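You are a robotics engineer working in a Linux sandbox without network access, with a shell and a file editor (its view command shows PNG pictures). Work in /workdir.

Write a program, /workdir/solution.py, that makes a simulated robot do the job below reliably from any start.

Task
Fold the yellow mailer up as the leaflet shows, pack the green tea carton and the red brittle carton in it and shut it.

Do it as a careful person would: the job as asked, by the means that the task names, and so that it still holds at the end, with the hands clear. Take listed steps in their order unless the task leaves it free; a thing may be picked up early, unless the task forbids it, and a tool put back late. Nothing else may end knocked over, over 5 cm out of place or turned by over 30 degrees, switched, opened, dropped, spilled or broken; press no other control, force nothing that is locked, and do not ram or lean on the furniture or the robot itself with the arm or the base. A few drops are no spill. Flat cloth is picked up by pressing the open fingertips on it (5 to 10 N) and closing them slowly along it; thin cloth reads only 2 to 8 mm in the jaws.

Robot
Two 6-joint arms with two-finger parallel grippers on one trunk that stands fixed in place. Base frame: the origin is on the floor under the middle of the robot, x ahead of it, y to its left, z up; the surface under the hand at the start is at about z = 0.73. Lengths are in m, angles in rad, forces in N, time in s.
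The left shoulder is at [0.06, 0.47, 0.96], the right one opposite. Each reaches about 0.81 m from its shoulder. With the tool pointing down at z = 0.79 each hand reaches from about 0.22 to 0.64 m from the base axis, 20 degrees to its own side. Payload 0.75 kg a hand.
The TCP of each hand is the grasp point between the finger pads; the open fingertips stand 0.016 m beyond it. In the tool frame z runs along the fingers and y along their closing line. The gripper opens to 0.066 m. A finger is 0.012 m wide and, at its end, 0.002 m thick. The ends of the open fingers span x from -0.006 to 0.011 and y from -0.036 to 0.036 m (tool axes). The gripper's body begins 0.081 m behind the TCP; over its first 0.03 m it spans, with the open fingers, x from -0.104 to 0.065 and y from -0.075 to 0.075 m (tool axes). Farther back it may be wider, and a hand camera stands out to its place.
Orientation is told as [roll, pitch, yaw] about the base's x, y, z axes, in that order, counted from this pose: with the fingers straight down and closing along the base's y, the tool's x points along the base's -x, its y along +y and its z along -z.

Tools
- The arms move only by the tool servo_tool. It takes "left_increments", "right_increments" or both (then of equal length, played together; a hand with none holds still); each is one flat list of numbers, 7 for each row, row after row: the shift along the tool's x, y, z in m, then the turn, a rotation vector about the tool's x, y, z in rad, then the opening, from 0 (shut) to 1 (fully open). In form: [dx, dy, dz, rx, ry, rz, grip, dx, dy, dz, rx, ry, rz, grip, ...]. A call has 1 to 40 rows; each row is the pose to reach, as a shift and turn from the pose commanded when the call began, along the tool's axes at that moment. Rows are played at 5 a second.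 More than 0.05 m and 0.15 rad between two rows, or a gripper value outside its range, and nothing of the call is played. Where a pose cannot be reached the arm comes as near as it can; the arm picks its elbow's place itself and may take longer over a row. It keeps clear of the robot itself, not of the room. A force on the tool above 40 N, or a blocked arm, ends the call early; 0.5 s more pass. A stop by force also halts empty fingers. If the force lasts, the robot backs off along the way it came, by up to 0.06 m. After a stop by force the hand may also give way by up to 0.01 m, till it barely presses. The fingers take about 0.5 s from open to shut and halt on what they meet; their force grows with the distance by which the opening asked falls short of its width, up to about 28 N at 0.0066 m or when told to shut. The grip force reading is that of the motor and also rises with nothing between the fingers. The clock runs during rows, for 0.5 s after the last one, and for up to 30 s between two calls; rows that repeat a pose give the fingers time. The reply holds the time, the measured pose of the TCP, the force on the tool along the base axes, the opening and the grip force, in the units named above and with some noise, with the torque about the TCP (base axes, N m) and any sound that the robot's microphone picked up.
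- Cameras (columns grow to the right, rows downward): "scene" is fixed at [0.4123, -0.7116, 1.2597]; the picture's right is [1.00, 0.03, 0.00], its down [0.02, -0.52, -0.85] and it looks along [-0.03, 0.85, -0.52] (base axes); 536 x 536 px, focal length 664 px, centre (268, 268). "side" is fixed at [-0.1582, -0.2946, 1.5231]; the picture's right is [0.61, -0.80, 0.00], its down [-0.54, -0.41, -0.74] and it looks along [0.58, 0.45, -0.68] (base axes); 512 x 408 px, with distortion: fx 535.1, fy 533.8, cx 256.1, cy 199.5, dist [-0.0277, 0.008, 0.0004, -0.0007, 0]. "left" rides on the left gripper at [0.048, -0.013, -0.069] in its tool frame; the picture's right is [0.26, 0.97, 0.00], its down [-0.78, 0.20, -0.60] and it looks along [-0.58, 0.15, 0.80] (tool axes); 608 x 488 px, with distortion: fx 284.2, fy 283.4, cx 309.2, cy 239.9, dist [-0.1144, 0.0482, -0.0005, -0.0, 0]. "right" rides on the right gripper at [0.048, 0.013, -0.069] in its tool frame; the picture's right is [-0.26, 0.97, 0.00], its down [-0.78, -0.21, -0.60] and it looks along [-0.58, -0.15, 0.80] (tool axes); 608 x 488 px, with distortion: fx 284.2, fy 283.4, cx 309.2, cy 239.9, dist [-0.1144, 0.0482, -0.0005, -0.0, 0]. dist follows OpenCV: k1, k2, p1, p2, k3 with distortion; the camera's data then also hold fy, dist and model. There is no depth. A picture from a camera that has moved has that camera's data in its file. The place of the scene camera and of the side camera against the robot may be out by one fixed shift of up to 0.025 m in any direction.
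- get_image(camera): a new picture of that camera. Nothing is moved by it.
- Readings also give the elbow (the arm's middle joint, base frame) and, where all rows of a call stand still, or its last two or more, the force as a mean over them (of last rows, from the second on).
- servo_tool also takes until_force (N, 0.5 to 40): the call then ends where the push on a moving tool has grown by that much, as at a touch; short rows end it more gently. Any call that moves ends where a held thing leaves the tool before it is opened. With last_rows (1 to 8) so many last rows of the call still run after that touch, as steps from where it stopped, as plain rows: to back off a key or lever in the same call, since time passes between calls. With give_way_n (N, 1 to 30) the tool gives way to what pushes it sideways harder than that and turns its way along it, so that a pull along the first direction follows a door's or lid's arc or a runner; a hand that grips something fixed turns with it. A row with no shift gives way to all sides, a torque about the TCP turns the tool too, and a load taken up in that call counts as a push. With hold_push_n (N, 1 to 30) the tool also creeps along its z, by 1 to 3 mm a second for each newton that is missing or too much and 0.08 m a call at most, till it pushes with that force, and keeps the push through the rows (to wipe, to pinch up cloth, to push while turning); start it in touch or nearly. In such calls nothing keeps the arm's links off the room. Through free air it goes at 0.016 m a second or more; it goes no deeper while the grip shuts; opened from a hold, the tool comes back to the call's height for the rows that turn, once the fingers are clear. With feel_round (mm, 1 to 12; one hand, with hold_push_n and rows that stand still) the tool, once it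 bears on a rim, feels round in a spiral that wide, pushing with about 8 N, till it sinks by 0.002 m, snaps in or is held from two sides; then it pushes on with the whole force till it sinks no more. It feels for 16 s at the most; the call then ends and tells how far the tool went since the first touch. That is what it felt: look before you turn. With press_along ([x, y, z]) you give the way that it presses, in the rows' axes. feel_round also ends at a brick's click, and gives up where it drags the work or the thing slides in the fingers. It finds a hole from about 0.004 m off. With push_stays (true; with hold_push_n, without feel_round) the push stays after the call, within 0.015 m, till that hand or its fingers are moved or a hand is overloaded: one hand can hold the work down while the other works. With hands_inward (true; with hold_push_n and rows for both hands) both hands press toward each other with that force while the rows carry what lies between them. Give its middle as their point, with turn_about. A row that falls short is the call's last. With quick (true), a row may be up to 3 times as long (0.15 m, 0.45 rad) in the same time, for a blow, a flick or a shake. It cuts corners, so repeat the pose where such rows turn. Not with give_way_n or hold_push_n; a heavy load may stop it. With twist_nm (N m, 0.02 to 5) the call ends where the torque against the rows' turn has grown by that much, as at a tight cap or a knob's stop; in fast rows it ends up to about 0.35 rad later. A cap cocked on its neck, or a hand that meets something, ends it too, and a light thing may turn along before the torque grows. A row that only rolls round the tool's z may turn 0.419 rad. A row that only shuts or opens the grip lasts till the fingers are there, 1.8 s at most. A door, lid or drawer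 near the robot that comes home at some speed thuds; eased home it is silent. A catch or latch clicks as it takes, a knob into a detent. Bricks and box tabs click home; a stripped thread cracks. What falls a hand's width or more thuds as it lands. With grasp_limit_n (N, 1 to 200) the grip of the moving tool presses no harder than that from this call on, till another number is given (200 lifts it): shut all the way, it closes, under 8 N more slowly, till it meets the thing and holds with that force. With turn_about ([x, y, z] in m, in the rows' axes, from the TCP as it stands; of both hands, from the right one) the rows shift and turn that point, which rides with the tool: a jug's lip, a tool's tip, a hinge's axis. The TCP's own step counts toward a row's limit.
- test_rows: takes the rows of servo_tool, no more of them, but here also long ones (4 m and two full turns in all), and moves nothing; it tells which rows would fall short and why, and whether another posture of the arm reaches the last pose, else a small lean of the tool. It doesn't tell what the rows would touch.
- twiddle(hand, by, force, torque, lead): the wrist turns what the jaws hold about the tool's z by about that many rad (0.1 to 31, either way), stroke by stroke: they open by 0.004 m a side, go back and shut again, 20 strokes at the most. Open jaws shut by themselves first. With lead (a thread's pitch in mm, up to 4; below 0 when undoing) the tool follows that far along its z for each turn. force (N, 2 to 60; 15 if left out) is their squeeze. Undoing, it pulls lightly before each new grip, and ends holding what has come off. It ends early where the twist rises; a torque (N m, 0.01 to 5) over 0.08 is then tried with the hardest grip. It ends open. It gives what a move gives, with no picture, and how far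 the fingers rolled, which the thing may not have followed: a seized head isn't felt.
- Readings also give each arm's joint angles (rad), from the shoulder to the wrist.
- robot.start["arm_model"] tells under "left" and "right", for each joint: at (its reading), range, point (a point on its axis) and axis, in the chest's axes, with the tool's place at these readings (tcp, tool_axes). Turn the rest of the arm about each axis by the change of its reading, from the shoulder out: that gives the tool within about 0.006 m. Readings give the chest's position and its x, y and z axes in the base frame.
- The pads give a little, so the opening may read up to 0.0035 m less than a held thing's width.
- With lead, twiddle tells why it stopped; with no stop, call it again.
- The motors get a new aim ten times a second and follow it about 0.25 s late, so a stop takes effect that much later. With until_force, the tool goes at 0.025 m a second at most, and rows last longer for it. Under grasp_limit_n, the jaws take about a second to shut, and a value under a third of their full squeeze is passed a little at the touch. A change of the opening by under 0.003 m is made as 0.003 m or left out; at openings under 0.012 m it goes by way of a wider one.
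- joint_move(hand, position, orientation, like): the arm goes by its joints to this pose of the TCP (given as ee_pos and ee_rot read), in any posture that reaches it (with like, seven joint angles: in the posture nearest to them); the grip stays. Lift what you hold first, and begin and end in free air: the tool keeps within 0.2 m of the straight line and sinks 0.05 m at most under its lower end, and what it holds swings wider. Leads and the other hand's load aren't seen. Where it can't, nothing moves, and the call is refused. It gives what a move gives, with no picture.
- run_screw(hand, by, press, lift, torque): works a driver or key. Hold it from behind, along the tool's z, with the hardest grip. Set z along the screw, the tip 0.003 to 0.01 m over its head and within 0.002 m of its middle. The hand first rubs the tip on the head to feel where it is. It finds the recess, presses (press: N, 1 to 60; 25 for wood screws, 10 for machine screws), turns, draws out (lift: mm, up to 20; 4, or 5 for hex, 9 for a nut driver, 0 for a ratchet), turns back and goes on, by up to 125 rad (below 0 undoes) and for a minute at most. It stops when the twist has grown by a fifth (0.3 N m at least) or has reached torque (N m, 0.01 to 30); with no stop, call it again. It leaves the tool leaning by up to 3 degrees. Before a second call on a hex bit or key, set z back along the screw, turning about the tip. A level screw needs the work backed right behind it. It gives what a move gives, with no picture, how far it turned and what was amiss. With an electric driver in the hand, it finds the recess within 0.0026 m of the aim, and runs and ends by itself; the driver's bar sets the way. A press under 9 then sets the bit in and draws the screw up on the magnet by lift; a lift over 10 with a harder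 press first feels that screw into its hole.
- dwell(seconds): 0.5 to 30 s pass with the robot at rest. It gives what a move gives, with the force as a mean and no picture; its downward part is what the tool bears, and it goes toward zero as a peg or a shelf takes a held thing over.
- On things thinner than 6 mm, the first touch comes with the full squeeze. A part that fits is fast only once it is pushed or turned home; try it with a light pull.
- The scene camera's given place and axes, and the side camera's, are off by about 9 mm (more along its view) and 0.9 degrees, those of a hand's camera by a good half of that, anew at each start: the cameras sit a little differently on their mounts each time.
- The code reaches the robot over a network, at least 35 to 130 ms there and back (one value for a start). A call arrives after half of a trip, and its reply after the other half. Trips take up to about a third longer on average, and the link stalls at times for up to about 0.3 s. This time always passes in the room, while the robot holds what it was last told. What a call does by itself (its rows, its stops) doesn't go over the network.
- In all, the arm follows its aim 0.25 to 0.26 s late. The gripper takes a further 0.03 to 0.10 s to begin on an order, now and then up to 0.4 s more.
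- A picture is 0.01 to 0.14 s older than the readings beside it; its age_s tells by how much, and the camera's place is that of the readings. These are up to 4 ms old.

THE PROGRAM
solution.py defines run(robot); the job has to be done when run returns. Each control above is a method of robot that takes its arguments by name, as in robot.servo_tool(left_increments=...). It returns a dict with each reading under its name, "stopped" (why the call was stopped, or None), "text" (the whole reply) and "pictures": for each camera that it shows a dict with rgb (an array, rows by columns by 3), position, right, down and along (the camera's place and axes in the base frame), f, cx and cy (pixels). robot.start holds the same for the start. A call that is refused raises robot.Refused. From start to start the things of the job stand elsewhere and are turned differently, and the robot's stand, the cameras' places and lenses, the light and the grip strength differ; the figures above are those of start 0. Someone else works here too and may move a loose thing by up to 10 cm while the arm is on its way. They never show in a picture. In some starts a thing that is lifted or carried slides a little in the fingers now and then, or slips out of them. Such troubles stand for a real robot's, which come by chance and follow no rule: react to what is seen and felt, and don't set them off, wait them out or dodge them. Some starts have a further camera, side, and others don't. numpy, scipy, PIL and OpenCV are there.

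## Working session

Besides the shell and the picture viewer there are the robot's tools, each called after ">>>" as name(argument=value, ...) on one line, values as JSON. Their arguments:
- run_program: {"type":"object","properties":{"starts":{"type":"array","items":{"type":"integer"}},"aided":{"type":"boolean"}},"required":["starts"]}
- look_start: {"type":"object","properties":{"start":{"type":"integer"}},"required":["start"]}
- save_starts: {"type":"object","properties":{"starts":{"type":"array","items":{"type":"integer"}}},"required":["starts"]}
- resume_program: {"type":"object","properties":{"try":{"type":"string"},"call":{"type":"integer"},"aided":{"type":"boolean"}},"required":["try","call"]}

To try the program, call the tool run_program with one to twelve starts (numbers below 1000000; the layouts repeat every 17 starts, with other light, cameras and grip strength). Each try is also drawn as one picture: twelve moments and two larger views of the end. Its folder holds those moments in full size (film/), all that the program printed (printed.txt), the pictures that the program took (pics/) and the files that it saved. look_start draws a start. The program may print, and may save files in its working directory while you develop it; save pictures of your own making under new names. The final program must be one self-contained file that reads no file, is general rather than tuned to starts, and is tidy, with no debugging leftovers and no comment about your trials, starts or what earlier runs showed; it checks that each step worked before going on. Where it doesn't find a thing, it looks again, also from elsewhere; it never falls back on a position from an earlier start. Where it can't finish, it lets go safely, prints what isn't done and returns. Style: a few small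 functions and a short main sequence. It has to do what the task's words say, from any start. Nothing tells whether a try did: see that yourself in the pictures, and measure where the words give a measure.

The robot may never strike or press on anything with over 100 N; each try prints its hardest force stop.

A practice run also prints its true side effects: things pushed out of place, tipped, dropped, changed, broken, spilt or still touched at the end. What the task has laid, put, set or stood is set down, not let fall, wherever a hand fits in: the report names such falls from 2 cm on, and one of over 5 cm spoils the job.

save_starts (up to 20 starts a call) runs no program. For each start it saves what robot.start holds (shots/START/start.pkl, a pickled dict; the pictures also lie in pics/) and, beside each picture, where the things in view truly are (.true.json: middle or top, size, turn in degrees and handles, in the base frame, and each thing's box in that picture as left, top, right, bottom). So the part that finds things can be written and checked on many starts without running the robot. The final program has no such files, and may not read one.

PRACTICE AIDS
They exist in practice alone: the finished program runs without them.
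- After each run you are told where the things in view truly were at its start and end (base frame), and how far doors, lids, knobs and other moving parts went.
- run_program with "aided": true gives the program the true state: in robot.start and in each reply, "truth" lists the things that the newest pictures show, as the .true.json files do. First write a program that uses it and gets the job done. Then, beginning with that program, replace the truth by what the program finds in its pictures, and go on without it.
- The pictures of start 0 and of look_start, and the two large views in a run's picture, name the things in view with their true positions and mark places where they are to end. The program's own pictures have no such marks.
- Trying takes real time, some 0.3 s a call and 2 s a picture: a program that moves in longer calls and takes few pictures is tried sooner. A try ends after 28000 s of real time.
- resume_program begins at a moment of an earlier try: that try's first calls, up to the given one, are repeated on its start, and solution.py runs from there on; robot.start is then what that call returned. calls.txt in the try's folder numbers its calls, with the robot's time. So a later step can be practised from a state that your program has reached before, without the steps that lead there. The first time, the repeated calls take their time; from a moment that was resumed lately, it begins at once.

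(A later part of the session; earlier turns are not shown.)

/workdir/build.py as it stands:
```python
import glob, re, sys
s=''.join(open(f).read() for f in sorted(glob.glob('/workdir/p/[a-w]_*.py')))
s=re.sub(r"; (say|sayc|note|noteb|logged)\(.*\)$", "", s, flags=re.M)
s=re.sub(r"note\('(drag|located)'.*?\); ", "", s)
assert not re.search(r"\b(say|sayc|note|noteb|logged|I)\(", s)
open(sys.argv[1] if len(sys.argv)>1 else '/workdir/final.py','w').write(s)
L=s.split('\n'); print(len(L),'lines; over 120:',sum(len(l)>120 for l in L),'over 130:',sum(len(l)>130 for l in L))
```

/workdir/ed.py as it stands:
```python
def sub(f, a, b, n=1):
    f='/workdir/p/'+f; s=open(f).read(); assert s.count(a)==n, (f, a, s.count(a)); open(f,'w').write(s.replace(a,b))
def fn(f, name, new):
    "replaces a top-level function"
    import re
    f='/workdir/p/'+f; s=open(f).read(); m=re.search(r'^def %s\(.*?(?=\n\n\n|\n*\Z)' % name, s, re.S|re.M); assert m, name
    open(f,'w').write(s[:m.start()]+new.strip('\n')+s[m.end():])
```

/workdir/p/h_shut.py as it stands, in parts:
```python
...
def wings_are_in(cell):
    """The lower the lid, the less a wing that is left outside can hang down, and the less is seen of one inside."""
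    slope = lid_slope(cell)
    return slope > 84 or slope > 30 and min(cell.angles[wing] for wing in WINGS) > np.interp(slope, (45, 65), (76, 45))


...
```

```bash
cd /workdir && python3 - <<'E'
from ed import *
sub('h_shut.py',"return slope > 84 or slope > 30","return slope > 78 or slope > 30")
E
mkdir -p bak/p060 && cp p/*.py bak/p060/ && python3 build.py /workdir/solution.py && python3 -m py_compile solution.py && grep -n "print(\|open(\|pickle\|truth" solution.py; md5sum solution.py
```

```text
1586 lines; over 120: 0 over 130: 0
1556:            print(f'Trouble: {trouble}.')
1583:            print('Not done:', '; '.join(name for name, _, _ in STEPS[number:]) + '.')
1585:    print('The mailer is folded, packed and shut.')
9f9aa5c05f9c8e453b177856b88b7133  solution.py
```

>>> run_program(starts=[111,112,113,114,115,116,117,118,119,120,121,122], aided=false)

```text
start 111: the program ran to its end; ended at 671 s after 334 calls; force stops 0; side effects: none; picture: runs/060_start111/film.png
truly, at the start (base frame, m): yellow mailer middle [0.336, 0.109, 0.731], turned -79.0 degrees; green tea carton middle [0.443, 0.508, 0.739], turned 117.0 degrees; yellow mailer inside top [0.34, 0.11, 0.733], turned -79.0 degrees; red brittle carton middle [0.402, -0.184, 0.738], turned 43.0 degrees; yellow mailer right wall top middle [0.367, -0.049, 0.731], turned to 0.0 degrees (shut 90.0, open 0.0); yellow mailer right outer wall middle [0.361, -0.014, 0.731], turned to -0.0 degrees (shut 90.0, open 0.0); yellow mailer right inner wall middle [0.374, -0.084, 0.731], turned to 0.0 degrees (shut 90.0, open 0.0); yellow mailer right front ear middle [0.272, -0.02, 0.731], turned to -0.0 degrees (shut 90.0, open 0.0); yellow mailer right back ear middle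 [0.444, 0.013, 0.731], turned to 0.0 degrees (shut 90.0, open 0.0); yellow mailer left back ear middle [0.4, 0.239, 0.731], turned to 0.0 degrees (shut 90.0, open 0.0); yellow mailer left inner wall middle [0.299, 0.303, 0.731], turned to 0.0 degrees (shut 90.0, open 0.0); yellow mailer left wall top middle [0.305, 0.268, 0.731], turned to 0.0 degrees (shut 90.0, open 0.0); yellow mailer left outer wall middle [0.312, 0.233, 0.731], turned to -0.0 degrees (shut 90.0, open 0.0); yellow mailer left lid wing middle [0.49, 0.247, 0.731], turned to -0.0 degrees (shut 90.0, open 0.0); yellow mailer front wall middle [0.249, 0.093, 0.731], turned to 0.0 degrees (shut 90.0, open 0.0); yellow mailer back wall middle [0.424, 0.127, 0.731], turned to -0.0 degrees (shut 90.0, open 0.0)
truly, at the end (base frame, m): yellow mailer middle [0.362, 0.027, 0.731], turned -90.0 degrees; yellow mailer right wall top middle [0.363, -0.063, 0.796], turned to 93.8 degrees (shut 90.0, open 0.0); yellow mailer left wall top middle [0.362, 0.117, 0.796], turned to 94.4 degrees (shut 90.0, open 0.0); yellow mailer right outer wall middle [0.363, -0.066, 0.764], turned to 89.6 degrees (shut 90.0, open 0.0); yellow mailer right lid wing middle [0.363, -0.055, 0.772], turned to 89.0 degrees (shut 90.0, open 0.0); yellow mailer left outer wall middle [0.362, 0.121, 0.764], turned to 89.6 degrees (shut 90.0, open 0.0); yellow mailer left lid wing middle [0.362, 0.11, 0.772], turned to 89.0 degrees (shut 90.0, open 0.0); yellow mailer right inner wall middle [0.363, -0.059, 0.764], turned to 85.5 degrees (shut 90.0, open 0.0); yellow mailer left inner wall middle [0.362, 0.114, 0.764], turned to 84.9 degrees (shut 90.0, open 0.0); banded mug middle [0.389, -0.324, 0.77], turned -174.0 degrees; banded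 cup middle [0.282, -0.324, 0.762], turned -174.0 degrees; yellow mailer lid middle [0.363, 0.027, 0.796], turned to 89.1 degrees (shut 90.0, open 0.0); yellow mailer tuck flap middle [0.308, 0.027, 0.767], turned to 90.5 degrees (shut 90.0, open 0.0); yellow mailer front wall middle [0.305, 0.027, 0.764], turned to 89.2 degrees (shut 90.0, open 0.0); yellow mailer back wall middle [0.418, 0.027, 0.764], turned to 91.2 degrees (shut 90.0, open 0.0); brass spoon middle [0.49, -0.32, 0.744], turned -90.0 degrees
truly, parts that move: yellow mailer right wall top turns from 90 (shut) to 0 (open) degrees: 0 at the start, -0.5 to 93.9 on the way, 93.8 at the end; yellow mailer right outer wall turns from 90 (shut) to 0 (open) degrees: -0 at the start, -0 to 90.4 on the way, 89.6 at the end; yellow mailer right inner wall turns from 90 (shut) to 0 (open) degrees: 0 at the start, 0 to 107.2 on the way, 85.5 at the end; yellow mailer right front ear turns from 90 (shut) to 0 (open) degrees: -0 at the start, -39.7 to 147.7 on the way, 89.5 at the end; yellow mailer right back ear turns from 90 (shut) to 0 (open) degrees: 0 at the start, -10 to 157.2 on the way, 89.5 at the end; yellow mailer left back ear turns from 90 (shut) to 0 (open) degrees: 0 at the start, -10 to 158 on the way, 89.5 at the end; yellow mailer left inner wall turns from 90 (shut) to 0 (open) degrees: 0 at the start, 0 to 108.9 on the way, 84.9 at the end; yellow mailer left wall top turns from 90 (shut) to 0 (open) degrees: 0 at the start, 0 to 95.9 on the way, 94.4 at the end
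The mailer is folded, packed and shut.

start 112: the program ran to its end; ended at 707 s after 351 calls; force stops 0; side effects: none; picture: runs/060_start112/film.png
truly, at the start (base frame, m): yellow mailer middle [0.296, 0.143, 0.731], turned -65.0 degrees; green tea carton middle [0.415, 0.476, 0.739], turned -19.0 degrees; yellow mailer inside top [0.299, 0.145, 0.733], turned -65.0 degrees; red brittle carton middle [0.532, -0.112, 0.738], turned 18.0 degrees; yellow mailer right wall top middle [0.363, -0.004, 0.731], turned to 0.0 degrees (shut 90.0, open 0.0); yellow mailer right outer wall middle [0.348, 0.029, 0.731], turned to -0.0 degrees (shut 90.0, open 0.0); yellow mailer right inner wall middle [0.377, -0.036, 0.731], turned to 0.0 degrees (shut 90.0, open 0.0); yellow mailer right front ear middle [0.264, 0.002, 0.731], turned to -0.0 degrees (shut 90.0, open 0.0); yellow mailer right back ear middle [0.423, 0.075, 0.731], turned to 0.0 degrees (shut 90.0, open 0.0); yellow mailer left lid wing middle [0.412, 0.313, 0.731], turned to -0.0 degrees (shut 90.0, open 0.0); yellow mailer left back ear middle [0.328, 0.284, 0.731], turned to 0.0 degrees (shut 90.0, open 0.0); yellow mailer front wall middle [0.215, 0.106, 0.731], turned to 0.0 degrees (shut 90.0, open 0.0); yellow mailer left inner wall middle [0.214, 0.323, 0.731], turned to 0.0 degrees (shut 90.0, open 0.0); yellow mailer back wall middle [0.377, 0.18, 0.731], turned to -0.0 degrees (shut 90.0, open 0.0); yellow mailer left wall top middle [0.229, 0.291, 0.731], turned to 0.0 degrees (shut 90.0, open 0.0); yellow mailer right lid wing middle [0.5, 0.12, 0.731], turned to 0.0 degrees (shut 90.0, open 0.0)
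truly, at the end (base frame, m): yellow mailer middle [0.362, 0.022, 0.731], turned -88.0 degrees; yellow mailer right wall top middle [0.365, -0.068, 0.796], turned to 93.8 degrees (shut 90.0, open 0.0); yellow mailer left wall top middle [0.359, 0.112, 0.796], turned to 94.4 degrees (shut 90.0, open 0.0); yellow mailer right outer wall middle [0.366, -0.071, 0.764], turned to 89.6 degrees (shut 90.0, open 0.0); yellow mailer left outer wall middle [0.358, 0.116, 0.764], turned to 89.6 degrees (shut 90.0, open 0.0); yellow mailer right lid wing middle [0.366, -0.06, 0.77], turned to 89.1 degrees (shut 90.0, open 0.0); yellow mailer left lid wing middle [0.36, 0.105, 0.77], turned to 89.0 degrees (shut 90.0, open 0.0); yellow mailer right inner wall middle [0.365, -0.064, 0.764], turned to 85.6 degrees (shut 90.0, open 0.0); yellow mailer left inner wall middle [0.359, 0.109, 0.764], turned to 84.9 degrees (shut 90.0, open 0.0); banded mug middle [0.389, -0.325, 0.77], turned -174.0 degrees; banded cup middle [0.282, -0.324, 0.762], turned -174.0 degrees; yellow mailer lid middle [0.362, 0.022, 0.794], turned to 91.1 degrees (shut 90.0, open 0.0); yellow mailer tuck flap middle [0.308, 0.02, 0.763], turned to 88.5 degrees (shut 90.0, open 0.0); yellow mailer front wall middle [0.305, 0.02, 0.764], turned to 89.2 degrees (shut 90.0, open 0.0); yellow mailer back wall middle [0.418, 0.024, 0.764], turned to 91.2 degrees (shut 90.0, open 0.0); brass spoon middle [0.49, -0.32, 0.744], turned -90.0 degrees
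truly, parts that move: yellow mailer right wall top turns from 90 (shut) to 0 (open) degrees: 0 at the start, -0.5 to 93.8 on the way, 93.8 at the end; yellow mailer right outer wall turns from 90 (shut) to 0 (open) degrees: -0 at the start, -0 to 90.4 on the way, 89.6 at the end; yellow mailer right inner wall turns from 90 (shut) to 0 (open) degrees: 0 at the start, 0 to 109.2 on the way, 85.6 at the end; yellow mailer right front ear turns from 90 (shut) to 0 (open) degrees: -0 at the start, -40.8 to 148.7 on the way, 89.5 at the end; yellow mailer right back ear turns from 90 (shut) to 0 (open) degrees: 0 at the start, -10.7 to 158 on the way, 89.5 at the end; yellow mailer left lid wing turns from 90 (shut) to 0 (open) degrees: -0 at the start, -23.7 to 89 on the way, 89 at the end; yellow mailer left back ear turns from 90 (shut) to 0 (open) degrees: 0 at the start, -10.7 to 162.5 on the way, 89.5 at the end; yellow mailer front wall turns from 90 (shut) to 0 (open) degrees: 0 at the start, 0 to 150.3 on the way, 89.2 at the end
The mailer is folded, packed and shut.

start 113: the program ran to its end; ended at 765 s after 403 calls; force stops 1, the hardest at 49 N; side effects: none; picture: runs/060_start113/film.png
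truly, at the start (base frame, m): yellow mailer middle [0.36, 0.16, 0.731], turned -87.0 degrees; green tea carton middle [0.399, 0.466, 0.739], turned -153.0 degrees; yellow mailer inside top [0.364, 0.16, 0.733], turned -87.0 degrees; red brittle carton middle [0.463, -0.096, 0.738], turned 91.0 degrees; yellow mailer right front ear middle [0.278, 0.041, 0.731], turned to -0.0 degrees (shut 90.0, open 0.0); yellow mailer right outer wall middle [0.366, 0.034, 0.731], turned to -0.0 degrees (shut 90.0, open 0.0); yellow mailer right wall top middle [0.368, -0.002, 0.731], turned to 0.0 degrees (shut 90.0, open 0.0); yellow mailer right inner wall middle [0.37, -0.037, 0.731], turned to 0.0 degrees (shut 90.0, open 0.0); yellow mailer front wall middle [0.271, 0.155, 0.731], turned to 0.0 degrees (shut 90.0, open 0.0); yellow mailer right back ear middle [0.453, 0.049, 0.731], turned to 0.0 degrees (shut 90.0, open 0.0); yellow mailer back wall middle [0.449, 0.164, 0.731], turned to -0.0 degrees (shut 90.0, open 0.0); yellow mailer left front ear middle [0.267, 0.27, 0.731], turned to -0.0 degrees (shut 90.0, open 0.0); yellow mailer right lid wing middle [0.542, 0.063, 0.731], turned to 0.0 degrees (shut 90.0, open 0.0); yellow mailer left wall top middle [0.352, 0.322, 0.731], turned to 0.0 degrees (shut 90.0, open 0.0); yellow mailer left inner wall middle [0.35, 0.357, 0.731], turned to 0.0 degrees (shut 90.0, open 0.0); yellow mailer left outer wall middle [0.354, 0.286, 0.731], turned to -0.0 degrees (shut 90.0, open 0.0)
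truly, at the end (base frame, m): yellow mailer middle [0.251, 0.104, 0.788], turned -103.0 degrees; red brittle carton middle [0.278, 0.078, 0.754], turned 78.0 degrees; yellow mailer right lid wing middle [0.33, -0.001, 0.78], turned to 85.3 degrees (shut 90.0, open 0.0); yellow mailer right wall top middle [0.294, 0.001, 0.788], turned to 92.1 degrees (shut 90.0, open 0.0); yellow mailer left outer wall middle [0.304, 0.188, 0.788], turned to 89.6 degrees (shut 90.0, open 0.0); yellow mailer left wall top middle [0.334, 0.177, 0.788], turned to 94.3 degrees (shut 90.0, open 0.0); yellow mailer left inner wall middle [0.302, 0.181, 0.788], turned to 85.1 degrees (shut 90.0, open 0.0); yellow mailer right outer wall middle [0.262, 0.005, 0.788], turned to 89.6 degrees (shut 90.0, open 0.0); yellow mailer left lid wing middle [0.368, 0.163, 0.78], turned to 85.1 degrees (shut 90.0, open 0.0); yellow mailer tuck flap middle [0.409, 0.067, 0.815], turned to 55.2 degrees (shut 90.0, open 0.0); yellow mailer front wall middle [0.282, 0.096, 0.845], turned to 89.6 degrees (shut 90.0, open 0.0); yellow mailer lid middle [0.361, 0.078, 0.759], turned to 29.7 degrees (shut 90.0, open 0.0); banded mug middle [0.389, -0.325, 0.77], turned -174.0 degrees; banded cup middle [0.282, -0.324, 0.762], turned -174.0 degrees; yellow mailer back wall middle [0.283, 0.096, 0.731], turned to 89.9 degrees (shut 90.0, open 0.0); brass spoon middle [0.49, -0.32, 0.744], turned -90.0 degrees
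truly, parts that move: yellow mailer right front ear turns from 90 (shut) to 0 (open) degrees: -0 at the start, -53.5 to 147.9 on the way, 89.5 at the end; yellow mailer right outer wall turns from 90 (shut) to 0 (open) degrees: -0 at the start, -0 to 90.4 on the way, 89.6 at the end; yellow mailer right wall top turns from 90 (shut) to 0 (open) degrees: 0 at the start, -0.5 to 93.5 on the way, 92.1 at the end; yellow mailer right inner wall turns from 90 (shut) to 0 (open) degrees: 0 at the start, 0 to 107 on the way, 87.3 at the end; yellow mailer front wall turns from 90 (shut) to 0 (open) degrees: 0 at the start, 0 to 153.6 on the way, 89.6 at the end; yellow mailer right back ear turns from 90 (shut) to 0 (open) degrees: 0 at the start, -10.6 to 157.7 on the way, 89.5 at the end; yellow mailer back wall turns from 90 (shut) to 0 (open) degrees: -0 at the start, -0 to 141.3 on the way, 89.9 at the end; yellow mailer left front ear turns from 90 (shut) to 0 (open) degrees: -0 at the start, -53.5 to 152.1 on the way, 89.5 at the end
Trouble: the green tea carton is not in the fingers.
Trouble: stopped in row 4 (right hand): the force on the tool passed its limit at 49 N (the readings are from after the stop); the commanded pose is now the measured one.
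Trouble: the mailer is not seen clearly.
Trouble: the mailer is not seen clearly.
Trouble: the mailer is not seen clearly.
Trouble: the mailer is not seen clearly.
Not done: shut the lid.

start 114: the program ran to its end; ended at 703 s after 355 calls; force stops 0; side effects: none; picture: runs/060_start114/film.png
truly, at the start (base frame, m): yellow mailer middle [0.421, 0.152, 0.731], turned -57.0 degrees; green tea carton middle [0.372, 0.458, 0.739], turned -3.0 degrees; yellow mailer inside top [0.425, 0.154, 0.733], turned -57.0 degrees; red brittle carton middle [0.379, -0.187, 0.738], turned 64.0 degrees; yellow mailer right front ear middle [0.41, 0.008, 0.731], turned to -0.0 degrees (shut 90.0, open 0.0); yellow mailer front wall middle [0.347, 0.104, 0.731], turned to 0.0 degrees (shut 90.0, open 0.0); yellow mailer left inner wall middle [0.314, 0.318, 0.731], turned to 0.0 degrees (shut 90.0, open 0.0); yellow mailer left wall top middle [0.333, 0.288, 0.731], turned to 0.0 degrees (shut 90.0, open 0.0); yellow mailer left outer wall middle [0.353, 0.258, 0.731], turned to -0.0 degrees (shut 90.0, open 0.0); yellow mailer left back ear middle [0.433, 0.296, 0.731], turned to 0.0 degrees (shut 90.0, open 0.0); yellow mailer right outer wall middle [0.49, 0.046, 0.731], turned to -0.0 degrees (shut 90.0, open 0.0); yellow mailer right wall top middle [0.509, 0.016, 0.731], turned to 0.0 degrees (shut 90.0, open 0.0); yellow mailer left front ear middle [0.285, 0.201, 0.731], turned to -0.0 degrees (shut 90.0, open 0.0); yellow mailer right inner wall middle [0.528, -0.013, 0.731], turned to 0.0 degrees (shut 90.0, open 0.0); yellow mailer left lid wing middle [0.512, 0.337, 0.731], turned to -0.0 degrees (shut 90.0, open 0.0); yellow mailer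 back wall middle [0.496, 0.201, 0.731], turned to -0.0 degrees (shut 90.0, open 0.0)
truly, at the end (base frame, m): yellow mailer right wall top middle [0.361, -0.066, 0.796], turned to 93.5 degrees (shut 90.0, open 0.0); yellow mailer left wall top middle [0.357, 0.114, 0.796], turned to 94.7 degrees (shut 90.0, open 0.0); yellow mailer right outer wall middle [0.362, -0.07, 0.764], turned to 89.6 degrees (shut 90.0, open 0.0); yellow mailer right lid wing middle [0.362, -0.059, 0.77], turned to 89.1 degrees (shut 90.0, open 0.0); yellow mailer left outer wall middle [0.357, 0.117, 0.764], turned to 89.6 degrees (shut 90.0, open 0.0); yellow mailer right inner wall middle [0.361, -0.063, 0.764], turned to 85.8 degrees (shut 90.0, open 0.0); yellow mailer left lid wing middle [0.358, 0.106, 0.77], turned to 89.0 degrees (shut 90.0, open 0.0); yellow mailer left inner wall middle [0.357, 0.11, 0.764], turned to 84.7 degrees (shut 90.0, open 0.0); banded cup middle [0.382, -0.324, 0.762], turned -174.0 degrees; yellow mailer lid middle [0.359, 0.024, 0.794], turned to 91.2 degrees (shut 90.0, open 0.0); banded mug middle [0.489, -0.325, 0.77], turned -174.0 degrees; yellow mailer tuck flap middle [0.305, 0.022, 0.763], turned to 88.4 degrees (shut 90.0, open 0.0); yellow mailer front wall middle [0.302, 0.022, 0.764], turned to 89.2 degrees (shut 90.0, open 0.0); yellow mailer back wall middle [0.415, 0.025, 0.764], turned to 91.2 degrees (shut 90.0, open 0.0); cup tray middle [0.44, -0.37, 0.738], turned -90.0 degrees; banded cup middle [0.382, -0.417, 0.762], turned 177.0 degrees
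truly, parts that move: yellow mailer right front ear turns from 90 (shut) to 0 (open) degrees: -0 at the start, -32.9 to 150.5 on the way, 89.5 at the end; yellow mailer front wall turns from 90 (shut) to 0 (open) degrees: 0 at the start, -0.1 to 148.3 on the way, 89.2 at the end; yellow mailer left inner wall turns from 90 (shut) to 0 (open) degrees: 0 at the start, -0.1 to 109.7 on the way, 84.7 at the end; yellow mailer left wall top turns from 90 (shut) to 0 (open) degrees: 0 at the start, 0 to 95.9 on the way, 94.7 at the end; yellow mailer left outer wall turns from 90 (shut) to 0 (open) degrees: -0 at the start, -0.5 to 90.5 on the way, 89.6 at the end; yellow mailer left back ear turns from 90 (shut) to 0 (open) degrees: 0 at the start, -9.3 to 159.7 on the way, 89.5 at the end; yellow mailer right outer wall turns from 90 (shut) to 0 (open) degrees: -0 at the start, -0 to 90.4 on the way, 89.6 at the end; yellow mailer right wall top turns from 90 (shut) to 0 (open) degrees: 0 at the start, -0.5 to 93.6 on the way, 93.5 at the end
The mailer is folded, packed and shut.

start 115: the program ran to its end; ended at 672 s after 342 calls; force stops 0; side effects: none; picture: runs/060_start115/film.png
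truly, at the start (base frame, m): yellow mailer middle [0.381, 0.134, 0.731], turned -80.0 degrees; green tea carton middle [0.434, 0.422, 0.739], turned 180.0 degrees; yellow mailer inside top [0.385, 0.135, 0.733], turned -80.0 degrees; red brittle carton middle [0.319, -0.181, 0.738], turned -143.0 degrees; yellow mailer right front ear middle [0.315, 0.006, 0.731], turned to -0.0 degrees (shut 90.0, open 0.0); yellow mailer left outer wall middle [0.359, 0.259, 0.731], turned to -0.0 degrees (shut 90.0, open 0.0); yellow mailer left wall top middle [0.353, 0.294, 0.731], turned to 0.0 degrees (shut 90.0, open 0.0); yellow mailer left front ear middle [0.275, 0.232, 0.731], turned to -0.0 degrees (shut 90.0, open 0.0); yellow mailer left inner wall middle [0.346, 0.329, 0.731], turned to 0.0 degrees (shut 90.0, open 0.0); yellow mailer right wall top middle [0.41, -0.025, 0.731], turned to 0.0 degrees (shut 90.0, open 0.0); yellow mailer right outer wall middle [0.403, 0.01, 0.731], turned to -0.0 degrees (shut 90.0, open 0.0); yellow mailer right inner wall middle [0.416, -0.06, 0.731], turned to 0.0 degrees (shut 90.0, open 0.0); yellow mailer left back ear middle [0.447, 0.263, 0.731], turned to 0.0 degrees (shut 90.0, open 0.0); yellow mailer front wall middle [0.294, 0.119, 0.731], turned to 0.0 degrees (shut 90.0, open 0.0); yellow mailer back wall middle [0.469, 0.15, 0.731], turned to -0.0 degrees (shut 90.0, open 0.0); yellow mailer right back ear middle [0.488, 0.037, 0.731], turned to 0.0 degrees (shut 90.0, open 0.0)
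truly, at the end (base frame, m): yellow mailer middle [0.372, 0.027, 0.731], turned -92.0 degrees; yellow mailer right wall top middle [0.37, -0.063, 0.796], turned to 93.7 degrees (shut 90.0, open 0.0); yellow mailer left wall top middle [0.375, 0.117, 0.796], turned to 94.6 degrees (shut 90.0, open 0.0); yellow mailer right outer wall middle [0.369, -0.067, 0.764], turned to 89.6 degrees (shut 90.0, open 0.0); yellow mailer left outer wall middle [0.375, 0.12, 0.764], turned to 89.6 degrees (shut 90.0, open 0.0); yellow mailer right lid wing middle [0.371, -0.056, 0.77], turned to 89.0 degrees (shut 90.0, open 0.0); yellow mailer left lid wing middle [0.375, 0.109, 0.77], turned to 89.0 degrees (shut 90.0, open 0.0); yellow mailer right inner wall middle [0.37, -0.06, 0.764], turned to 85.6 degrees (shut 90.0, open 0.0); yellow mailer left inner wall middle [0.375, 0.113, 0.764], turned to 84.8 degrees (shut 90.0, open 0.0); banded mug middle [0.389, -0.325, 0.77], turned -174.0 degrees; banded cup middle [0.282, -0.324, 0.762], turned -174.0 degrees; yellow mailer lid middle [0.372, 0.027, 0.794], turned to 91.0 degrees (shut 90.0, open 0.0); yellow mailer tuck flap middle [0.318, 0.028, 0.763], turned to 88.6 degrees (shut 90.0, open 0.0); yellow mailer front wall middle [0.315, 0.028, 0.764], turned to 89.2 degrees (shut 90.0, open 0.0); yellow mailer back wall middle [0.428, 0.025, 0.764], turned to 91.2 degrees (shut 90.0, open 0.0); brass spoon middle [0.49, -0.32, 0.744], turned -90.0 degrees
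truly, parts that move: yellow mailer right front ear turns from 90 (shut) to 0 (open) degrees: -0 at the start, -49.1 to 145.5 on the way, 89.5 at the end; yellow mailer left outer wall turns from 90 (shut) to 0 (open) degrees: -0 at the start, -0.3 to 90.4 on the way, 89.6 at the end; yellow mailer left wall top turns from 90 (shut) to 0 (open) degrees: 0 at the start, 0 to 96 on the way, 94.6 at the end; yellow mailer left front ear turns from 90 (shut) to 0 (open) degrees: -0 at the start, -49.1 to 150.1 on the way, 89.5 at the end; yellow mailer left inner wall turns from 90 (shut) to 0 (open) degrees: 0 at the start, 0 to 109.8 on the way, 84.8 at the end; yellow mailer right wall top turns from 90 (shut) to 0 (open) degrees: 0 at the start, -0.5 to 93.7 on the way, 93.7 at the end; yellow mailer right outer wall turns from 90 (shut) to 0 (open) degrees: -0 at the start, -0 to 90.4 on the way, 89.6 at the end; yellow mailer right inner wall turns from 90 (shut) to 0 (open) degrees: 0 at the start, 0 to 109.3 on the way, 85.6 at the end
The mailer is folded, packed and shut.

start 116: the program ran to its end; ended at 679 s after 340 calls; force stops 0; side effects: none; picture: runs/060_start116/film.png
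truly, at the start (base frame, m): yellow mailer middle [0.247, 0.186, 0.731], turned -84.0 degrees; green tea carton middle [0.479, 0.446, 0.739], turned 92.0 degrees; yellow mailer inside top [0.251, 0.187, 0.733], turned -84.0 degrees; red brittle carton middle [0.436, -0.113, 0.738], turned 25.0 degrees; yellow mailer right wall top middle [0.263, 0.025, 0.731], turned to 0.0 degrees (shut 90.0, open 0.0); yellow mailer left inner wall middle [0.228, 0.382, 0.731], turned to 0.0 degrees (shut 90.0, open 0.0); yellow mailer right inner wall middle [0.267, -0.01, 0.731], turned to 0.0 degrees (shut 90.0, open 0.0); yellow mailer right outer wall middle [0.26, 0.061, 0.731], turned to -0.0 degrees (shut 90.0, open 0.0); yellow mailer left wall top middle [0.232, 0.347, 0.731], turned to 0.0 degrees (shut 90.0, open 0.0); yellow mailer right back ear middle [0.346, 0.08, 0.731], turned to 0.0 degrees (shut 90.0, open 0.0); yellow mailer left outer wall middle [0.235, 0.312, 0.731], turned to -0.0 degrees (shut 90.0, open 0.0); yellow mailer left back ear middle [0.323, 0.309, 0.731], turned to 0.0 degrees (shut 90.0, open 0.0); yellow mailer right front ear middle [0.171, 0.063, 0.731], turned to -0.0 degrees (shut 90.0, open 0.0); yellow mailer left front ear middle [0.149, 0.292, 0.731], turned to -0.0 degrees (shut 90.0, open 0.0); yellow mailer right lid wing middle [0.434, 0.098, 0.731], turned to 0.0 degrees (shut 90.0, open 0.0); yellow mailer left lid wing middle [0.413, 0.309, 0.731], turned to -0.0 degrees (shut 90.0, open 0.0)
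truly, at the end (base frame, m): yellow mailer middle [0.357, 0.031, 0.731], turned -88.0 degrees; yellow mailer right wall top middle [0.36, -0.059, 0.796], turned to 92.8 degrees (shut 90.0, open 0.0); yellow mailer left wall top middle [0.354, 0.122, 0.796], turned to 94.7 degrees (shut 90.0, open 0.0); banded mug middle [0.339, -0.274, 0.77], turned -174.0 degrees; yellow mailer right outer wall middle [0.36, -0.062, 0.764], turned to 89.6 degrees (shut 90.0, open 0.0); yellow mailer left outer wall middle [0.354, 0.125, 0.764], turned to 89.6 degrees (shut 90.0, open 0.0); yellow mailer right lid wing middle [0.361, -0.051, 0.77], turned to 89.1 degrees (shut 90.0, open 0.0); yellow mailer left lid wing middle [0.355, 0.114, 0.77], turned to 89.0 degrees (shut 90.0, open 0.0); yellow mailer right inner wall middle [0.36, -0.055, 0.764], turned to 86.6 degrees (shut 90.0, open 0.0); yellow mailer left inner wall middle [0.354, 0.118, 0.764], turned to 84.6 degrees (shut 90.0, open 0.0); banded cup middle [0.232, -0.274, 0.762], turned -174.0 degrees; brass spoon middle [0.44, -0.27, 0.744], turned -90.0 degrees; yellow mailer lid middle [0.357, 0.031, 0.794], turned to 91.3 degrees (shut 90.0, open 0.0); spoon rest middle [0.461, -0.271, 0.735], turned -90.0 degrees; brass spoon middle [0.482, -0.27, 0.744], turned -90.0 degrees; banded mug middle [0.339, -0.366, 0.77], turned 177.0 degrees
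truly, parts that move: yellow mailer right wall top turns from 90 (shut) to 0 (open) degrees: 0 at the start, -0.5 to 92.8 on the way, 92.8 at the end; yellow mailer left inner wall turns from 90 (shut) to 0 (open) degrees: 0 at the start, 0 to 108.7 on the way, 84.6 at the end; yellow mailer right inner wall turns from 90 (shut) to 0 (open) degrees: 0 at the start, 0 to 110.9 on the way, 86.6 at the end; yellow mailer right outer wall turns from 90 (shut) to 0 (open) degrees: -0 at the start, -0 to 90.4 on the way, 89.6 at the end; yellow mailer left wall top turns from 90 (shut) to 0 (open) degrees: 0 at the start, 0 to 96 on the way, 94.7 at the end; yellow mailer right back ear turns from 90 (shut) to 0 (open) degrees: 0 at the start, -11.4 to 157.8 on the way, 89.5 at the end; yellow mailer left outer wall turns from 90 (shut) to 0 (open) degrees: -0 at the start, -0.4 to 90.4 on the way, 89.6 at the end; yellow mailer left back ear turns from 90 (shut) to 0 (open) degrees: 0 at the start, -11.4 to 153.9 on the way, 89.5 at the end
The mailer is folded, packed and shut.

start 117: the program ran to its end; ended at 692 s after 342 calls; force stops 0; side effects: none; picture: runs/060_start117/film.png
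truly, at the start (base frame, m): yellow mailer middle [0.307, 0.098, 0.731], turned -73.0 degrees; green tea carton middle [0.341, 0.451, 0.739], turned 115.0 degrees; yellow mailer inside top [0.311, 0.1, 0.733], turned -73.0 degrees; red brittle carton middle [0.55, -0.12, 0.738], turned 117.0 degrees; yellow mailer left back ear middle [0.357, 0.234, 0.731], turned to 0.0 degrees (shut 90.0, open 0.0); yellow mailer left inner wall middle [0.249, 0.287, 0.731], turned to 0.0 degrees (shut 90.0, open 0.0); yellow mailer left lid wing middle [0.445, 0.252, 0.731], turned to -0.0 degrees (shut 90.0, open 0.0); yellow mailer left wall top middle [0.259, 0.253, 0.731], turned to 0.0 degrees (shut 90.0, open 0.0); yellow mailer left outer wall middle [0.27, 0.219, 0.731], turned to -0.0 degrees (shut 90.0, open 0.0); yellow mailer right outer wall middle [0.344, -0.022, 0.731], turned to -0.0 degrees (shut 90.0, open 0.0); yellow mailer right wall top middle [0.355, -0.056, 0.731], turned to 0.0 degrees (shut 90.0, open 0.0); yellow mailer right inner wall middle [0.365, -0.09, 0.731], turned to 0.0 degrees (shut 90.0, open 0.0); yellow mailer right back ear middle [0.425, 0.014, 0.731], turned to 0.0 degrees (shut 90.0, open 0.0); yellow mailer right front ear middle [0.257, -0.037, 0.731], turned to -0.0 degrees (shut 90.0, open 0.0); yellow mailer back wall middle [0.392, 0.125, 0.731], turned to -0.0 degrees (shut 90.0, open 0.0); yellow mailer lid middle [0.476, 0.151, 0.731], turned to -0.0 degrees (shut 90.0, open 0.0)
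truly, at the end (base frame, m): yellow mailer middle [0.369, 0.028, 0.731], turned -87.0 degrees; yellow mailer right wall top middle [0.373, -0.062, 0.796], turned to 92.9 degrees (shut 90.0, open 0.0); yellow mailer left wall top middle [0.365, 0.119, 0.796], turned to 93.8 degrees (shut 90.0, open 0.0); yellow mailer right outer wall middle [0.373, -0.065, 0.764], turned to 89.6 degrees (shut 90.0, open 0.0); yellow mailer right lid wing middle [0.373, -0.054, 0.771], turned to 89.0 degrees (shut 90.0, open 0.0); yellow mailer left outer wall middle [0.364, 0.122, 0.764], turned to 89.6 degrees (shut 90.0, open 0.0); yellow mailer left lid wing middle [0.366, 0.111, 0.771], turned to 89.0 degrees (shut 90.0, open 0.0); yellow mailer right inner wall middle [0.373, -0.058, 0.764], turned to 86.4 degrees (shut 90.0, open 0.0); yellow mailer left inner wall middle [0.365, 0.115, 0.764], turned to 85.5 degrees (shut 90.0, open 0.0); banded mug middle [0.389, -0.325, 0.77], turned -174.0 degrees; banded cup middle [0.282, -0.324, 0.762], turned -174.0 degrees; yellow mailer lid middle [0.369, 0.028, 0.795], turned to 90.1 degrees (shut 90.0, open 0.0); yellow mailer tuck flap middle [0.315, 0.026, 0.765], turned to 89.6 degrees (shut 90.0, open 0.0); yellow mailer front wall middle [0.312, 0.026, 0.764], turned to 89.2 degrees (shut 90.0, open 0.0); yellow mailer back wall middle [0.425, 0.031, 0.764], turned to 91.2 degrees (shut 90.0, open 0.0); brass spoon middle [0.49, -0.32, 0.744], turned -90.0 degrees
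truly, parts that move: yellow mailer left back ear turns from 90 (shut) to 0 (open) degrees: 0 at the start, -7.8 to 158.5 on the way, 89.5 at the end; yellow mailer left inner wall turns from 90 (shut) to 0 (open) degrees: 0 at the start, 0 to 110.6 on the way, 85.5 at the end; yellow mailer left lid wing turns from 90 (shut) to 0 (open) degrees: -0 at the start, -24.3 to 91.4 on the way, 89 at the end; yellow mailer left wall top turns from 90 (shut) to 0 (open) degrees: 0 at the start, 0 to 95.9 on the way, 93.8 at the end; yellow mailer left outer wall turns from 90 (shut) to 0 (open) degrees: -0 at the start, -0.5 to 90.4 on the way, 89.6 at the end; yellow mailer right outer wall turns from 90 (shut) to 0 (open) degrees: -0 at the start, -0 to 90.4 on the way, 89.6 at the end; yellow mailer right wall top turns from 90 (shut) to 0 (open) degrees: 0 at the start, -0.5 to 92.9 on the way, 92.9 at the end; yellow mailer right inner wall turns from 90 (shut) to 0 (open) degrees: 0 at the start, 0 to 110.2 on the way, 86.4 at the end
The mailer is folded, packed and shut.

start 118: the program ran to its end; ended at 665 s after 294 calls; force stops 0; side effects: none; picture: runs/060_start118/film.png
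truly, at the start (base frame, m): yellow mailer middle [0.319, 0.116, 0.731], turned -104.0 degrees; green tea carton middle [0.356, 0.514, 0.739], turned 146.0 degrees; yellow mailer inside top [0.323, 0.115, 0.733], turned -104.0 degrees; red brittle carton middle [0.37, -0.18, 0.738], turned -123.0 degrees; yellow mailer right outer wall middle [0.288, -0.006, 0.731], turned to -0.0 degrees (shut 90.0, open 0.0); yellow mailer right wall top middle [0.279, -0.041, 0.731], turned to 0.0 degrees (shut 90.0, open 0.0); yellow mailer right inner wall middle [0.27, -0.075, 0.731], turned to 0.0 degrees (shut 90.0, open 0.0); yellow mailer right back ear middle [0.375, -0.018, 0.731], turned to 0.0 degrees (shut 90.0, open 0.0); yellow mailer right front ear middle [0.205, 0.026, 0.731], turned to -0.0 degrees (shut 90.0, open 0.0); yellow mailer back wall middle [0.405, 0.093, 0.731], turned to -0.0 degrees (shut 90.0, open 0.0); yellow mailer front wall middle [0.233, 0.138, 0.731], turned to 0.0 degrees (shut 90.0, open 0.0); yellow mailer left inner wall middle [0.368, 0.307, 0.731], turned to 0.0 degrees (shut 90.0, open 0.0); yellow mailer right lid wing middle [0.464, -0.031, 0.731], turned to 0.0 degrees (shut 90.0, open 0.0); yellow mailer left wall top middle [0.359, 0.272, 0.731], turned to 0.0 degrees (shut 90.0, open 0.0); yellow mailer left front ear middle [0.263, 0.249, 0.731], turned to -0.0 degrees (shut 90.0, open 0.0); yellow mailer left outer wall middle [0.35, 0.238, 0.731], turned to -0.0 degrees (shut 90.0, open 0.0)
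truly, at the end (base frame, m): yellow mailer middle [0.375, 0.028, 0.732], turned -89.0 degrees; green tea carton middle [0.367, 0.03, 0.743], turned 89.0 degrees; yellow mailer inside top [0.379, 0.028, 0.733], turned -89.0 degrees; red brittle carton middle [0.36, 0.034, 0.761], turned 90.0 degrees; yellow mailer right wall top middle [0.376, -0.062, 0.796], turned to 93.9 degrees (shut 90.0, open 0.0); yellow mailer left wall top middle [0.373, 0.118, 0.796], turned to 94.8 degrees (shut 90.0, open 0.0); yellow mailer right outer wall middle [0.376, -0.065, 0.764], turned to 89.6 degrees (shut 90.0, open 0.0); yellow mailer left outer wall middle [0.373, 0.122, 0.764], turned to 89.6 degrees (shut 90.0, open 0.0); yellow mailer right lid wing middle [0.376, -0.054, 0.771], turned to 89.0 degrees (shut 90.0, open 0.0); yellow mailer left lid wing middle [0.374, 0.111, 0.771], turned to 89.0 degrees (shut 90.0, open 0.0); yellow mailer right inner wall middle [0.376, -0.058, 0.764], turned to 85.5 degrees (shut 90.0, open 0.0); yellow mailer left inner wall middle [0.374, 0.114, 0.764], turned to 84.6 degrees (shut 90.0, open 0.0); yellow mailer left front ear middle [0.342, 0.118, 0.763], turned to 89.5 degrees (shut 90.0, open 0.0); yellow mailer right back ear middle [0.407, -0.062, 0.762], turned to 89.5 degrees (shut 90.0, open 0.0); yellow mailer left back ear middle [0.404, 0.119, 0.762], turned to 89.5 degrees (shut 90.0, open 0.0); banded mug middle [0.389, -0.325, 0.77], turned -174.0 degrees
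truly, parts that move: yellow mailer right outer wall turns from 90 (shut) to 0 (open) degrees: -0 at the start, -0 to 90.4 on the way, 89.6 at the end; yellow mailer right wall top turns from 90 (shut) to 0 (open) degrees: 0 at the start, -0.4 to 93.9 on the way, 93.9 at the end; yellow mailer right inner wall turns from 90 (shut) to 0 (open) degrees: 0 at the start, 0 to 109.1 on the way, 85.5 at the end; yellow mailer right back ear turns from 90 (shut) to 0 (open) degrees: 0 at the start, -1.5 to 153.7 on the way, 89.5 at the end; yellow mailer right front ear turns from 90 (shut) to 0 (open) degrees: -0 at the start, -31.6 to 150 on the way, 89.5 at the end; yellow mailer back wall turns from 90 (shut) to 0 (open) degrees: -0 at the start, -0 to 134.8 on the way, 91.2 at the end; yellow mailer front wall turns from 90 (shut) to 0 (open) degrees: 0 at the start, 0 to 148 on the way, 89.2 at the end; yellow mailer left inner wall turns from 90 (shut) to 0 (open) degrees: 0 at the start, 0 to 109.4 on the way, 84.6 at the end
The mailer is folded, packed and shut.

start 119: the program ran to its end; ended at 691 s after 325 calls; force stops 0; side effects: none; picture: runs/060_start119/film.png
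truly, at the start (base frame, m): yellow mailer middle [0.307, 0.149, 0.731], turned -114.0 degrees; green tea carton middle [0.305, 0.492, 0.739], turned 93.0 degrees; yellow mailer inside top [0.31, 0.147, 0.733], turned -114.0 degrees; red brittle carton middle [0.423, -0.198, 0.738], turned 137.0 degrees; yellow mailer right outer wall middle [0.256, 0.034, 0.731], turned to -0.0 degrees (shut 90.0, open 0.0); yellow mailer right wall top middle [0.242, 0.001, 0.731], turned to 0.0 degrees (shut 90.0, open 0.0); yellow mailer right back ear middle [0.341, 0.008, 0.731], turned to 0.0 degrees (shut 90.0, open 0.0); yellow mailer right inner wall middle [0.227, -0.032, 0.731], turned to 0.0 degrees (shut 90.0, open 0.0); yellow mailer right front ear middle [0.18, 0.079, 0.731], turned to -0.0 degrees (shut 90.0, open 0.0); yellow mailer right lid wing middle [0.426, -0.019, 0.731], turned to 0.0 degrees (shut 90.0, open 0.0); yellow mailer back wall middle [0.388, 0.113, 0.731], turned to -0.0 degrees (shut 90.0, open 0.0); yellow mailer front wall middle [0.226, 0.185, 0.731], turned to 0.0 degrees (shut 90.0, open 0.0); yellow mailer lid middle [0.468, 0.078, 0.731], turned to -0.0 degrees (shut 90.0, open 0.0); yellow mailer left wall top middle [0.372, 0.297, 0.731], turned to 0.0 degrees (shut 90.0, open 0.0); yellow mailer left inner wall middle [0.386, 0.329, 0.731], turned to 0.0 degrees (shut 90.0, open 0.0); yellow mailer left outer wall middle [0.358, 0.264, 0.731], turned to -0.0 degrees (shut 90.0, open 0.0)
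truly, at the end (base frame, m): yellow mailer middle [0.362, 0.029, 0.731], turned -92.0 degrees; yellow mailer left wall top middle [0.365, 0.119, 0.796], turned to 94.7 degrees (shut 90.0, open 0.0); yellow mailer right wall top middle [0.359, -0.061, 0.796], turned to 93.6 degrees (shut 90.0, open 0.0); yellow mailer left outer wall middle [0.366, 0.122, 0.764], turned to 89.6 degrees (shut 90.0, open 0.0); yellow mailer left lid wing middle [0.366, 0.111, 0.771], turned to 89.0 degrees (shut 90.0, open 0.0); yellow mailer right outer wall middle [0.359, -0.065, 0.764], turned to 89.6 degrees (shut 90.0, open 0.0); yellow mailer right lid wing middle [0.36, -0.053, 0.771], turned to 89.0 degrees (shut 90.0, open 0.0); yellow mailer left inner wall middle [0.365, 0.115, 0.764], turned to 84.6 degrees (shut 90.0, open 0.0); yellow mailer right inner wall middle [0.359, -0.057, 0.764], turned to 85.8 degrees (shut 90.0, open 0.0); banded mug middle [0.389, -0.324, 0.77], turned -174.0 degrees; banded cup middle [0.282, -0.324, 0.762], turned -174.0 degrees; yellow mailer lid middle [0.362, 0.029, 0.795], turned to 90.2 degrees (shut 90.0, open 0.0); yellow mailer tuck flap middle [0.308, 0.031, 0.765], turned to 89.5 degrees (shut 90.0, open 0.0); yellow mailer front wall middle [0.305, 0.031, 0.764], turned to 89.2 degrees (shut 90.0, open 0.0); yellow mailer back wall middle [0.418, 0.027, 0.764], turned to 91.2 degrees (shut 90.0, open 0.0); cup tray middle [0.34, -0.37, 0.738], turned -90.0 degrees
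truly, parts that move: yellow mailer right outer wall turns from 90 (shut) to 0 (open) degrees: -0 at the start, -0 to 90.4 on the way, 89.6 at the end; yellow mailer right wall top turns from 90 (shut) to 0 (open) degrees: 0 at the start, -0.5 to 93.6 on the way, 93.6 at the end; yellow mailer right back ear turns from 90 (shut) to 0 (open) degrees: 0 at the start, -11.5 to 155.5 on the way, 89.5 at the end; yellow mailer right inner wall turns from 90 (shut) to 0 (open) degrees: 0 at the start, 0 to 107.9 on the way, 85.8 at the end; yellow mailer right front ear turns from 90 (shut) to 0 (open) degrees: -0 at the start, -29.5 to 148.3 on the way, 89.5 at the end; yellow mailer right lid wing turns from 90 (shut) to 0 (open) degrees: 0 at the start, -19.3 to 89 on the way, 89 at the end; yellow mailer back wall turns from 90 (shut) to 0 (open) degrees: -0 at the start, -0 to 141.7 on the way, 91.2 at the end; yellow mailer front wall turns from 90 (shut) to 0 (open) degrees: 0 at the start, 0 to 147.5 on the way, 89.2 at the end
Trouble: the red brittle carton is not in the fingers.
The mailer is folded, packed and shut.

start 120: the program ran to its end; ended at 740 s after 364 calls; force stops 0; side effects: none; picture: runs/060_start120/film.png
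truly, at the start (base frame, m): yellow mailer middle [0.33, 0.088, 0.731], turned -81.0 degrees; green tea carton middle [0.539, 0.328, 0.739], turned 162.0 degrees; yellow mailer inside top [0.334, 0.088, 0.733], turned -81.0 degrees; red brittle carton middle [0.558, -0.118, 0.738], turned 147.0 degrees; green tea mat middle [0.377, -0.715, 0.732], turned -90.0 degrees; banded mug middle [0.389, -0.416, 0.77], turned 177.0 degrees; banded cup middle [0.282, -0.416, 0.762], turned 177.0 degrees; small mesh pot middle [0.515, -0.435, 0.774], turned -180.0 degrees; tea setting leaflet middle [0.674, -0.695, 0.863], turned -90.0 degrees; yellow mailer left back ear middle [0.398, 0.215, 0.731], turned to 0.0 degrees (shut 90.0, open 0.0); yellow mailer left outer wall middle [0.31, 0.212, 0.731], turned to -0.0 degrees (shut 90.0, open 0.0); yellow mailer left wall top middle [0.305, 0.248, 0.731], turned to 0.0 degrees (shut 90.0, open 0.0); yellow mailer left inner wall middle [0.299, 0.282, 0.731], turned to 0.0 degrees (shut 90.0, open 0.0); yellow mailer left lid wing middle [0.488, 0.221, 0.731], turned to -0.0 degrees (shut 90.0, open 0.0); yellow mailer back wall middle [0.418, 0.102, 0.731], turned to -0.0 degrees (shut 90.0, open 0.0); yellow mailer left front ear middle [0.225, 0.187, 0.731], turned to -0.0 degrees (shut 90.0, open 0.0)
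truly, at the end (base frame, m): yellow mailer right wall top middle [0.376, -0.065, 0.796], turned to 93.1 degrees (shut 90.0, open 0.0); yellow mailer left wall top middle [0.374, 0.116, 0.796], turned to 94.4 degrees (shut 90.0, open 0.0); yellow mailer right outer wall middle [0.376, -0.068, 0.764], turned to 89.6 degrees (shut 90.0, open 0.0); yellow mailer right lid wing middle [0.377, -0.057, 0.771], turned to 89.0 degrees (shut 90.0, open 0.0); yellow mailer left outer wall middle [0.374, 0.119, 0.764], turned to 89.6 degrees (shut 90.0, open 0.0); yellow mailer right inner wall middle [0.376, -0.061, 0.764], turned to 86.2 degrees (shut 90.0, open 0.0); yellow mailer left lid wing middle [0.375, 0.108, 0.771], turned to 89.0 degrees (shut 90.0, open 0.0); yellow mailer left inner wall middle [0.374, 0.112, 0.764], turned to 85.0 degrees (shut 90.0, open 0.0); banded mug middle [0.389, -0.324, 0.77], turned -174.0 degrees; banded cup middle [0.282, -0.324, 0.762], turned -174.0 degrees; yellow mailer lid middle [0.375, 0.026, 0.795], turned to 90.7 degrees (shut 90.0, open 0.0); yellow mailer tuck flap middle [0.321, 0.025, 0.764], turned to 88.9 degrees (shut 90.0, open 0.0); yellow mailer front wall middle [0.318, 0.025, 0.764], turned to 89.2 degrees (shut 90.0, open 0.0); yellow mailer back wall middle [0.431, 0.026, 0.764], turned to 91.2 degrees (shut 90.0, open 0.0); brass spoon middle [0.49, -0.32, 0.744], turned -90.0 degrees; cup tray middle [0.34, -0.37, 0.738], turned -90.0 degrees
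truly, parts that move: yellow mailer left back ear turns from 90 (shut) to 0 (open) degrees: 0 at the start, -8.5 to 157.2 on the way, 89.5 at the end; yellow mailer left outer wall turns from 90 (shut) to 0 (open) degrees: -0 at the start, -0 to 90.4 on the way, 89.6 at the end; yellow mailer left wall top turns from 90 (shut) to 0 (open) degrees: 0 at the start, 0 to 96 on the way, 94.4 at the end; yellow mailer left inner wall turns from 90 (shut) to 0 (open) degrees: 0 at the start, 0 to 109.1 on the way, 85 at the end; yellow mailer left lid wing turns from 90 (shut) to 0 (open) degrees: -0 at the start, -24.2 to 93 on the way, 89 at the end; yellow mailer back wall turns from 90 (shut) to 0 (open) degrees: -0 at the start, -0 to 140.3 on the way, 91.2 at the end; yellow mailer left front ear turns from 90 (shut) to 0 (open) degrees: -0 at the start, -33.5 to 151.3 on the way, 89.5 at the end; yellow mailer right outer wall turns from 90 (shut) to 0 (open) degrees: -0 at the start, -0 to 90.4 on the way, 89.6 at the end
Trouble: the left hand cannot reach [0.276 0.101 0.756].
The mailer is folded, packed and shut.

start 121: the program ran to its end; ended at 751 s after 394 calls; force stops 0; side effects: none; picture: runs/060_start121/film.png
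truly, at the start (base frame, m): yellow mailer middle [0.352, 0.161, 0.731], turned -71.0 degrees; green tea carton middle [0.317, 0.508, 0.739], turned -63.0 degrees; yellow mailer inside top [0.356, 0.162, 0.733], turned -71.0 degrees; red brittle carton middle [0.522, -0.138, 0.738], turned 7.0 degrees; yellow mailer right front ear middle [0.307, 0.024, 0.731], turned to -0.0 degrees (shut 90.0, open 0.0); yellow mailer right wall top middle [0.405, 0.008, 0.731], turned to 0.0 degrees (shut 90.0, open 0.0); yellow mailer right inner wall middle [0.416, -0.026, 0.731], turned to 0.0 degrees (shut 90.0, open 0.0); yellow mailer right outer wall middle [0.393, 0.042, 0.731], turned to -0.0 degrees (shut 90.0, open 0.0); yellow mailer right back ear middle [0.473, 0.081, 0.731], turned to 0.0 degrees (shut 90.0, open 0.0); yellow mailer front wall middle [0.268, 0.132, 0.731], turned to 0.0 degrees (shut 90.0, open 0.0); yellow mailer left inner wall middle [0.288, 0.347, 0.731], turned to 0.0 degrees (shut 90.0, open 0.0); yellow mailer back wall middle [0.437, 0.19, 0.731], turned to -0.0 degrees (shut 90.0, open 0.0); yellow mailer left wall top middle [0.3, 0.314, 0.731], turned to 0.0 degrees (shut 90.0, open 0.0); yellow mailer right lid wing middle [0.554, 0.118, 0.731], turned to 0.0 degrees (shut 90.0, open 0.0); yellow mailer left back ear middle [0.398, 0.298, 0.731], turned to 0.0 degrees (shut 90.0, open 0.0); yellow mailer left outer wall middle [0.311, 0.28, 0.731], turned to -0.0 degrees (shut 90.0, open 0.0)
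truly, at the end (base frame, m): yellow mailer middle [0.369, 0.025, 0.731], turned -89.0 degrees; yellow mailer right wall top middle [0.37, -0.065, 0.796], turned to 93.8 degrees (shut 90.0, open 0.0); yellow mailer left wall top middle [0.368, 0.115, 0.796], turned to 94.6 degrees (shut 90.0, open 0.0); yellow mailer right outer wall middle [0.37, -0.068, 0.764], turned to 89.6 degrees (shut 90.0, open 0.0); yellow mailer left outer wall middle [0.368, 0.119, 0.764], turned to 89.6 degrees (shut 90.0, open 0.0); yellow mailer right lid wing middle [0.371, -0.057, 0.771], turned to 89.0 degrees (shut 90.0, open 0.0); yellow mailer left lid wing middle [0.369, 0.108, 0.771], turned to 89.0 degrees (shut 90.0, open 0.0); yellow mailer right inner wall middle [0.37, -0.061, 0.764], turned to 85.6 degrees (shut 90.0, open 0.0); yellow mailer left inner wall middle [0.368, 0.112, 0.764], turned to 84.8 degrees (shut 90.0, open 0.0); banded mug middle [0.389, -0.325, 0.77], turned -174.0 degrees; yellow mailer lid middle [0.369, 0.025, 0.795], turned to 90.3 degrees (shut 90.0, open 0.0); yellow mailer tuck flap middle [0.315, 0.025, 0.765], turned to 89.3 degrees (shut 90.0, open 0.0); yellow mailer front wall middle [0.312, 0.024, 0.764], turned to 89.2 degrees (shut 90.0, open 0.0); yellow mailer back wall middle [0.425, 0.026, 0.764], turned to 91.2 degrees (shut 90.0, open 0.0); brass spoon middle [0.49, -0.32, 0.744], turned -90.0 degrees; cup tray middle [0.34, -0.37, 0.738], turned -90.0 degrees
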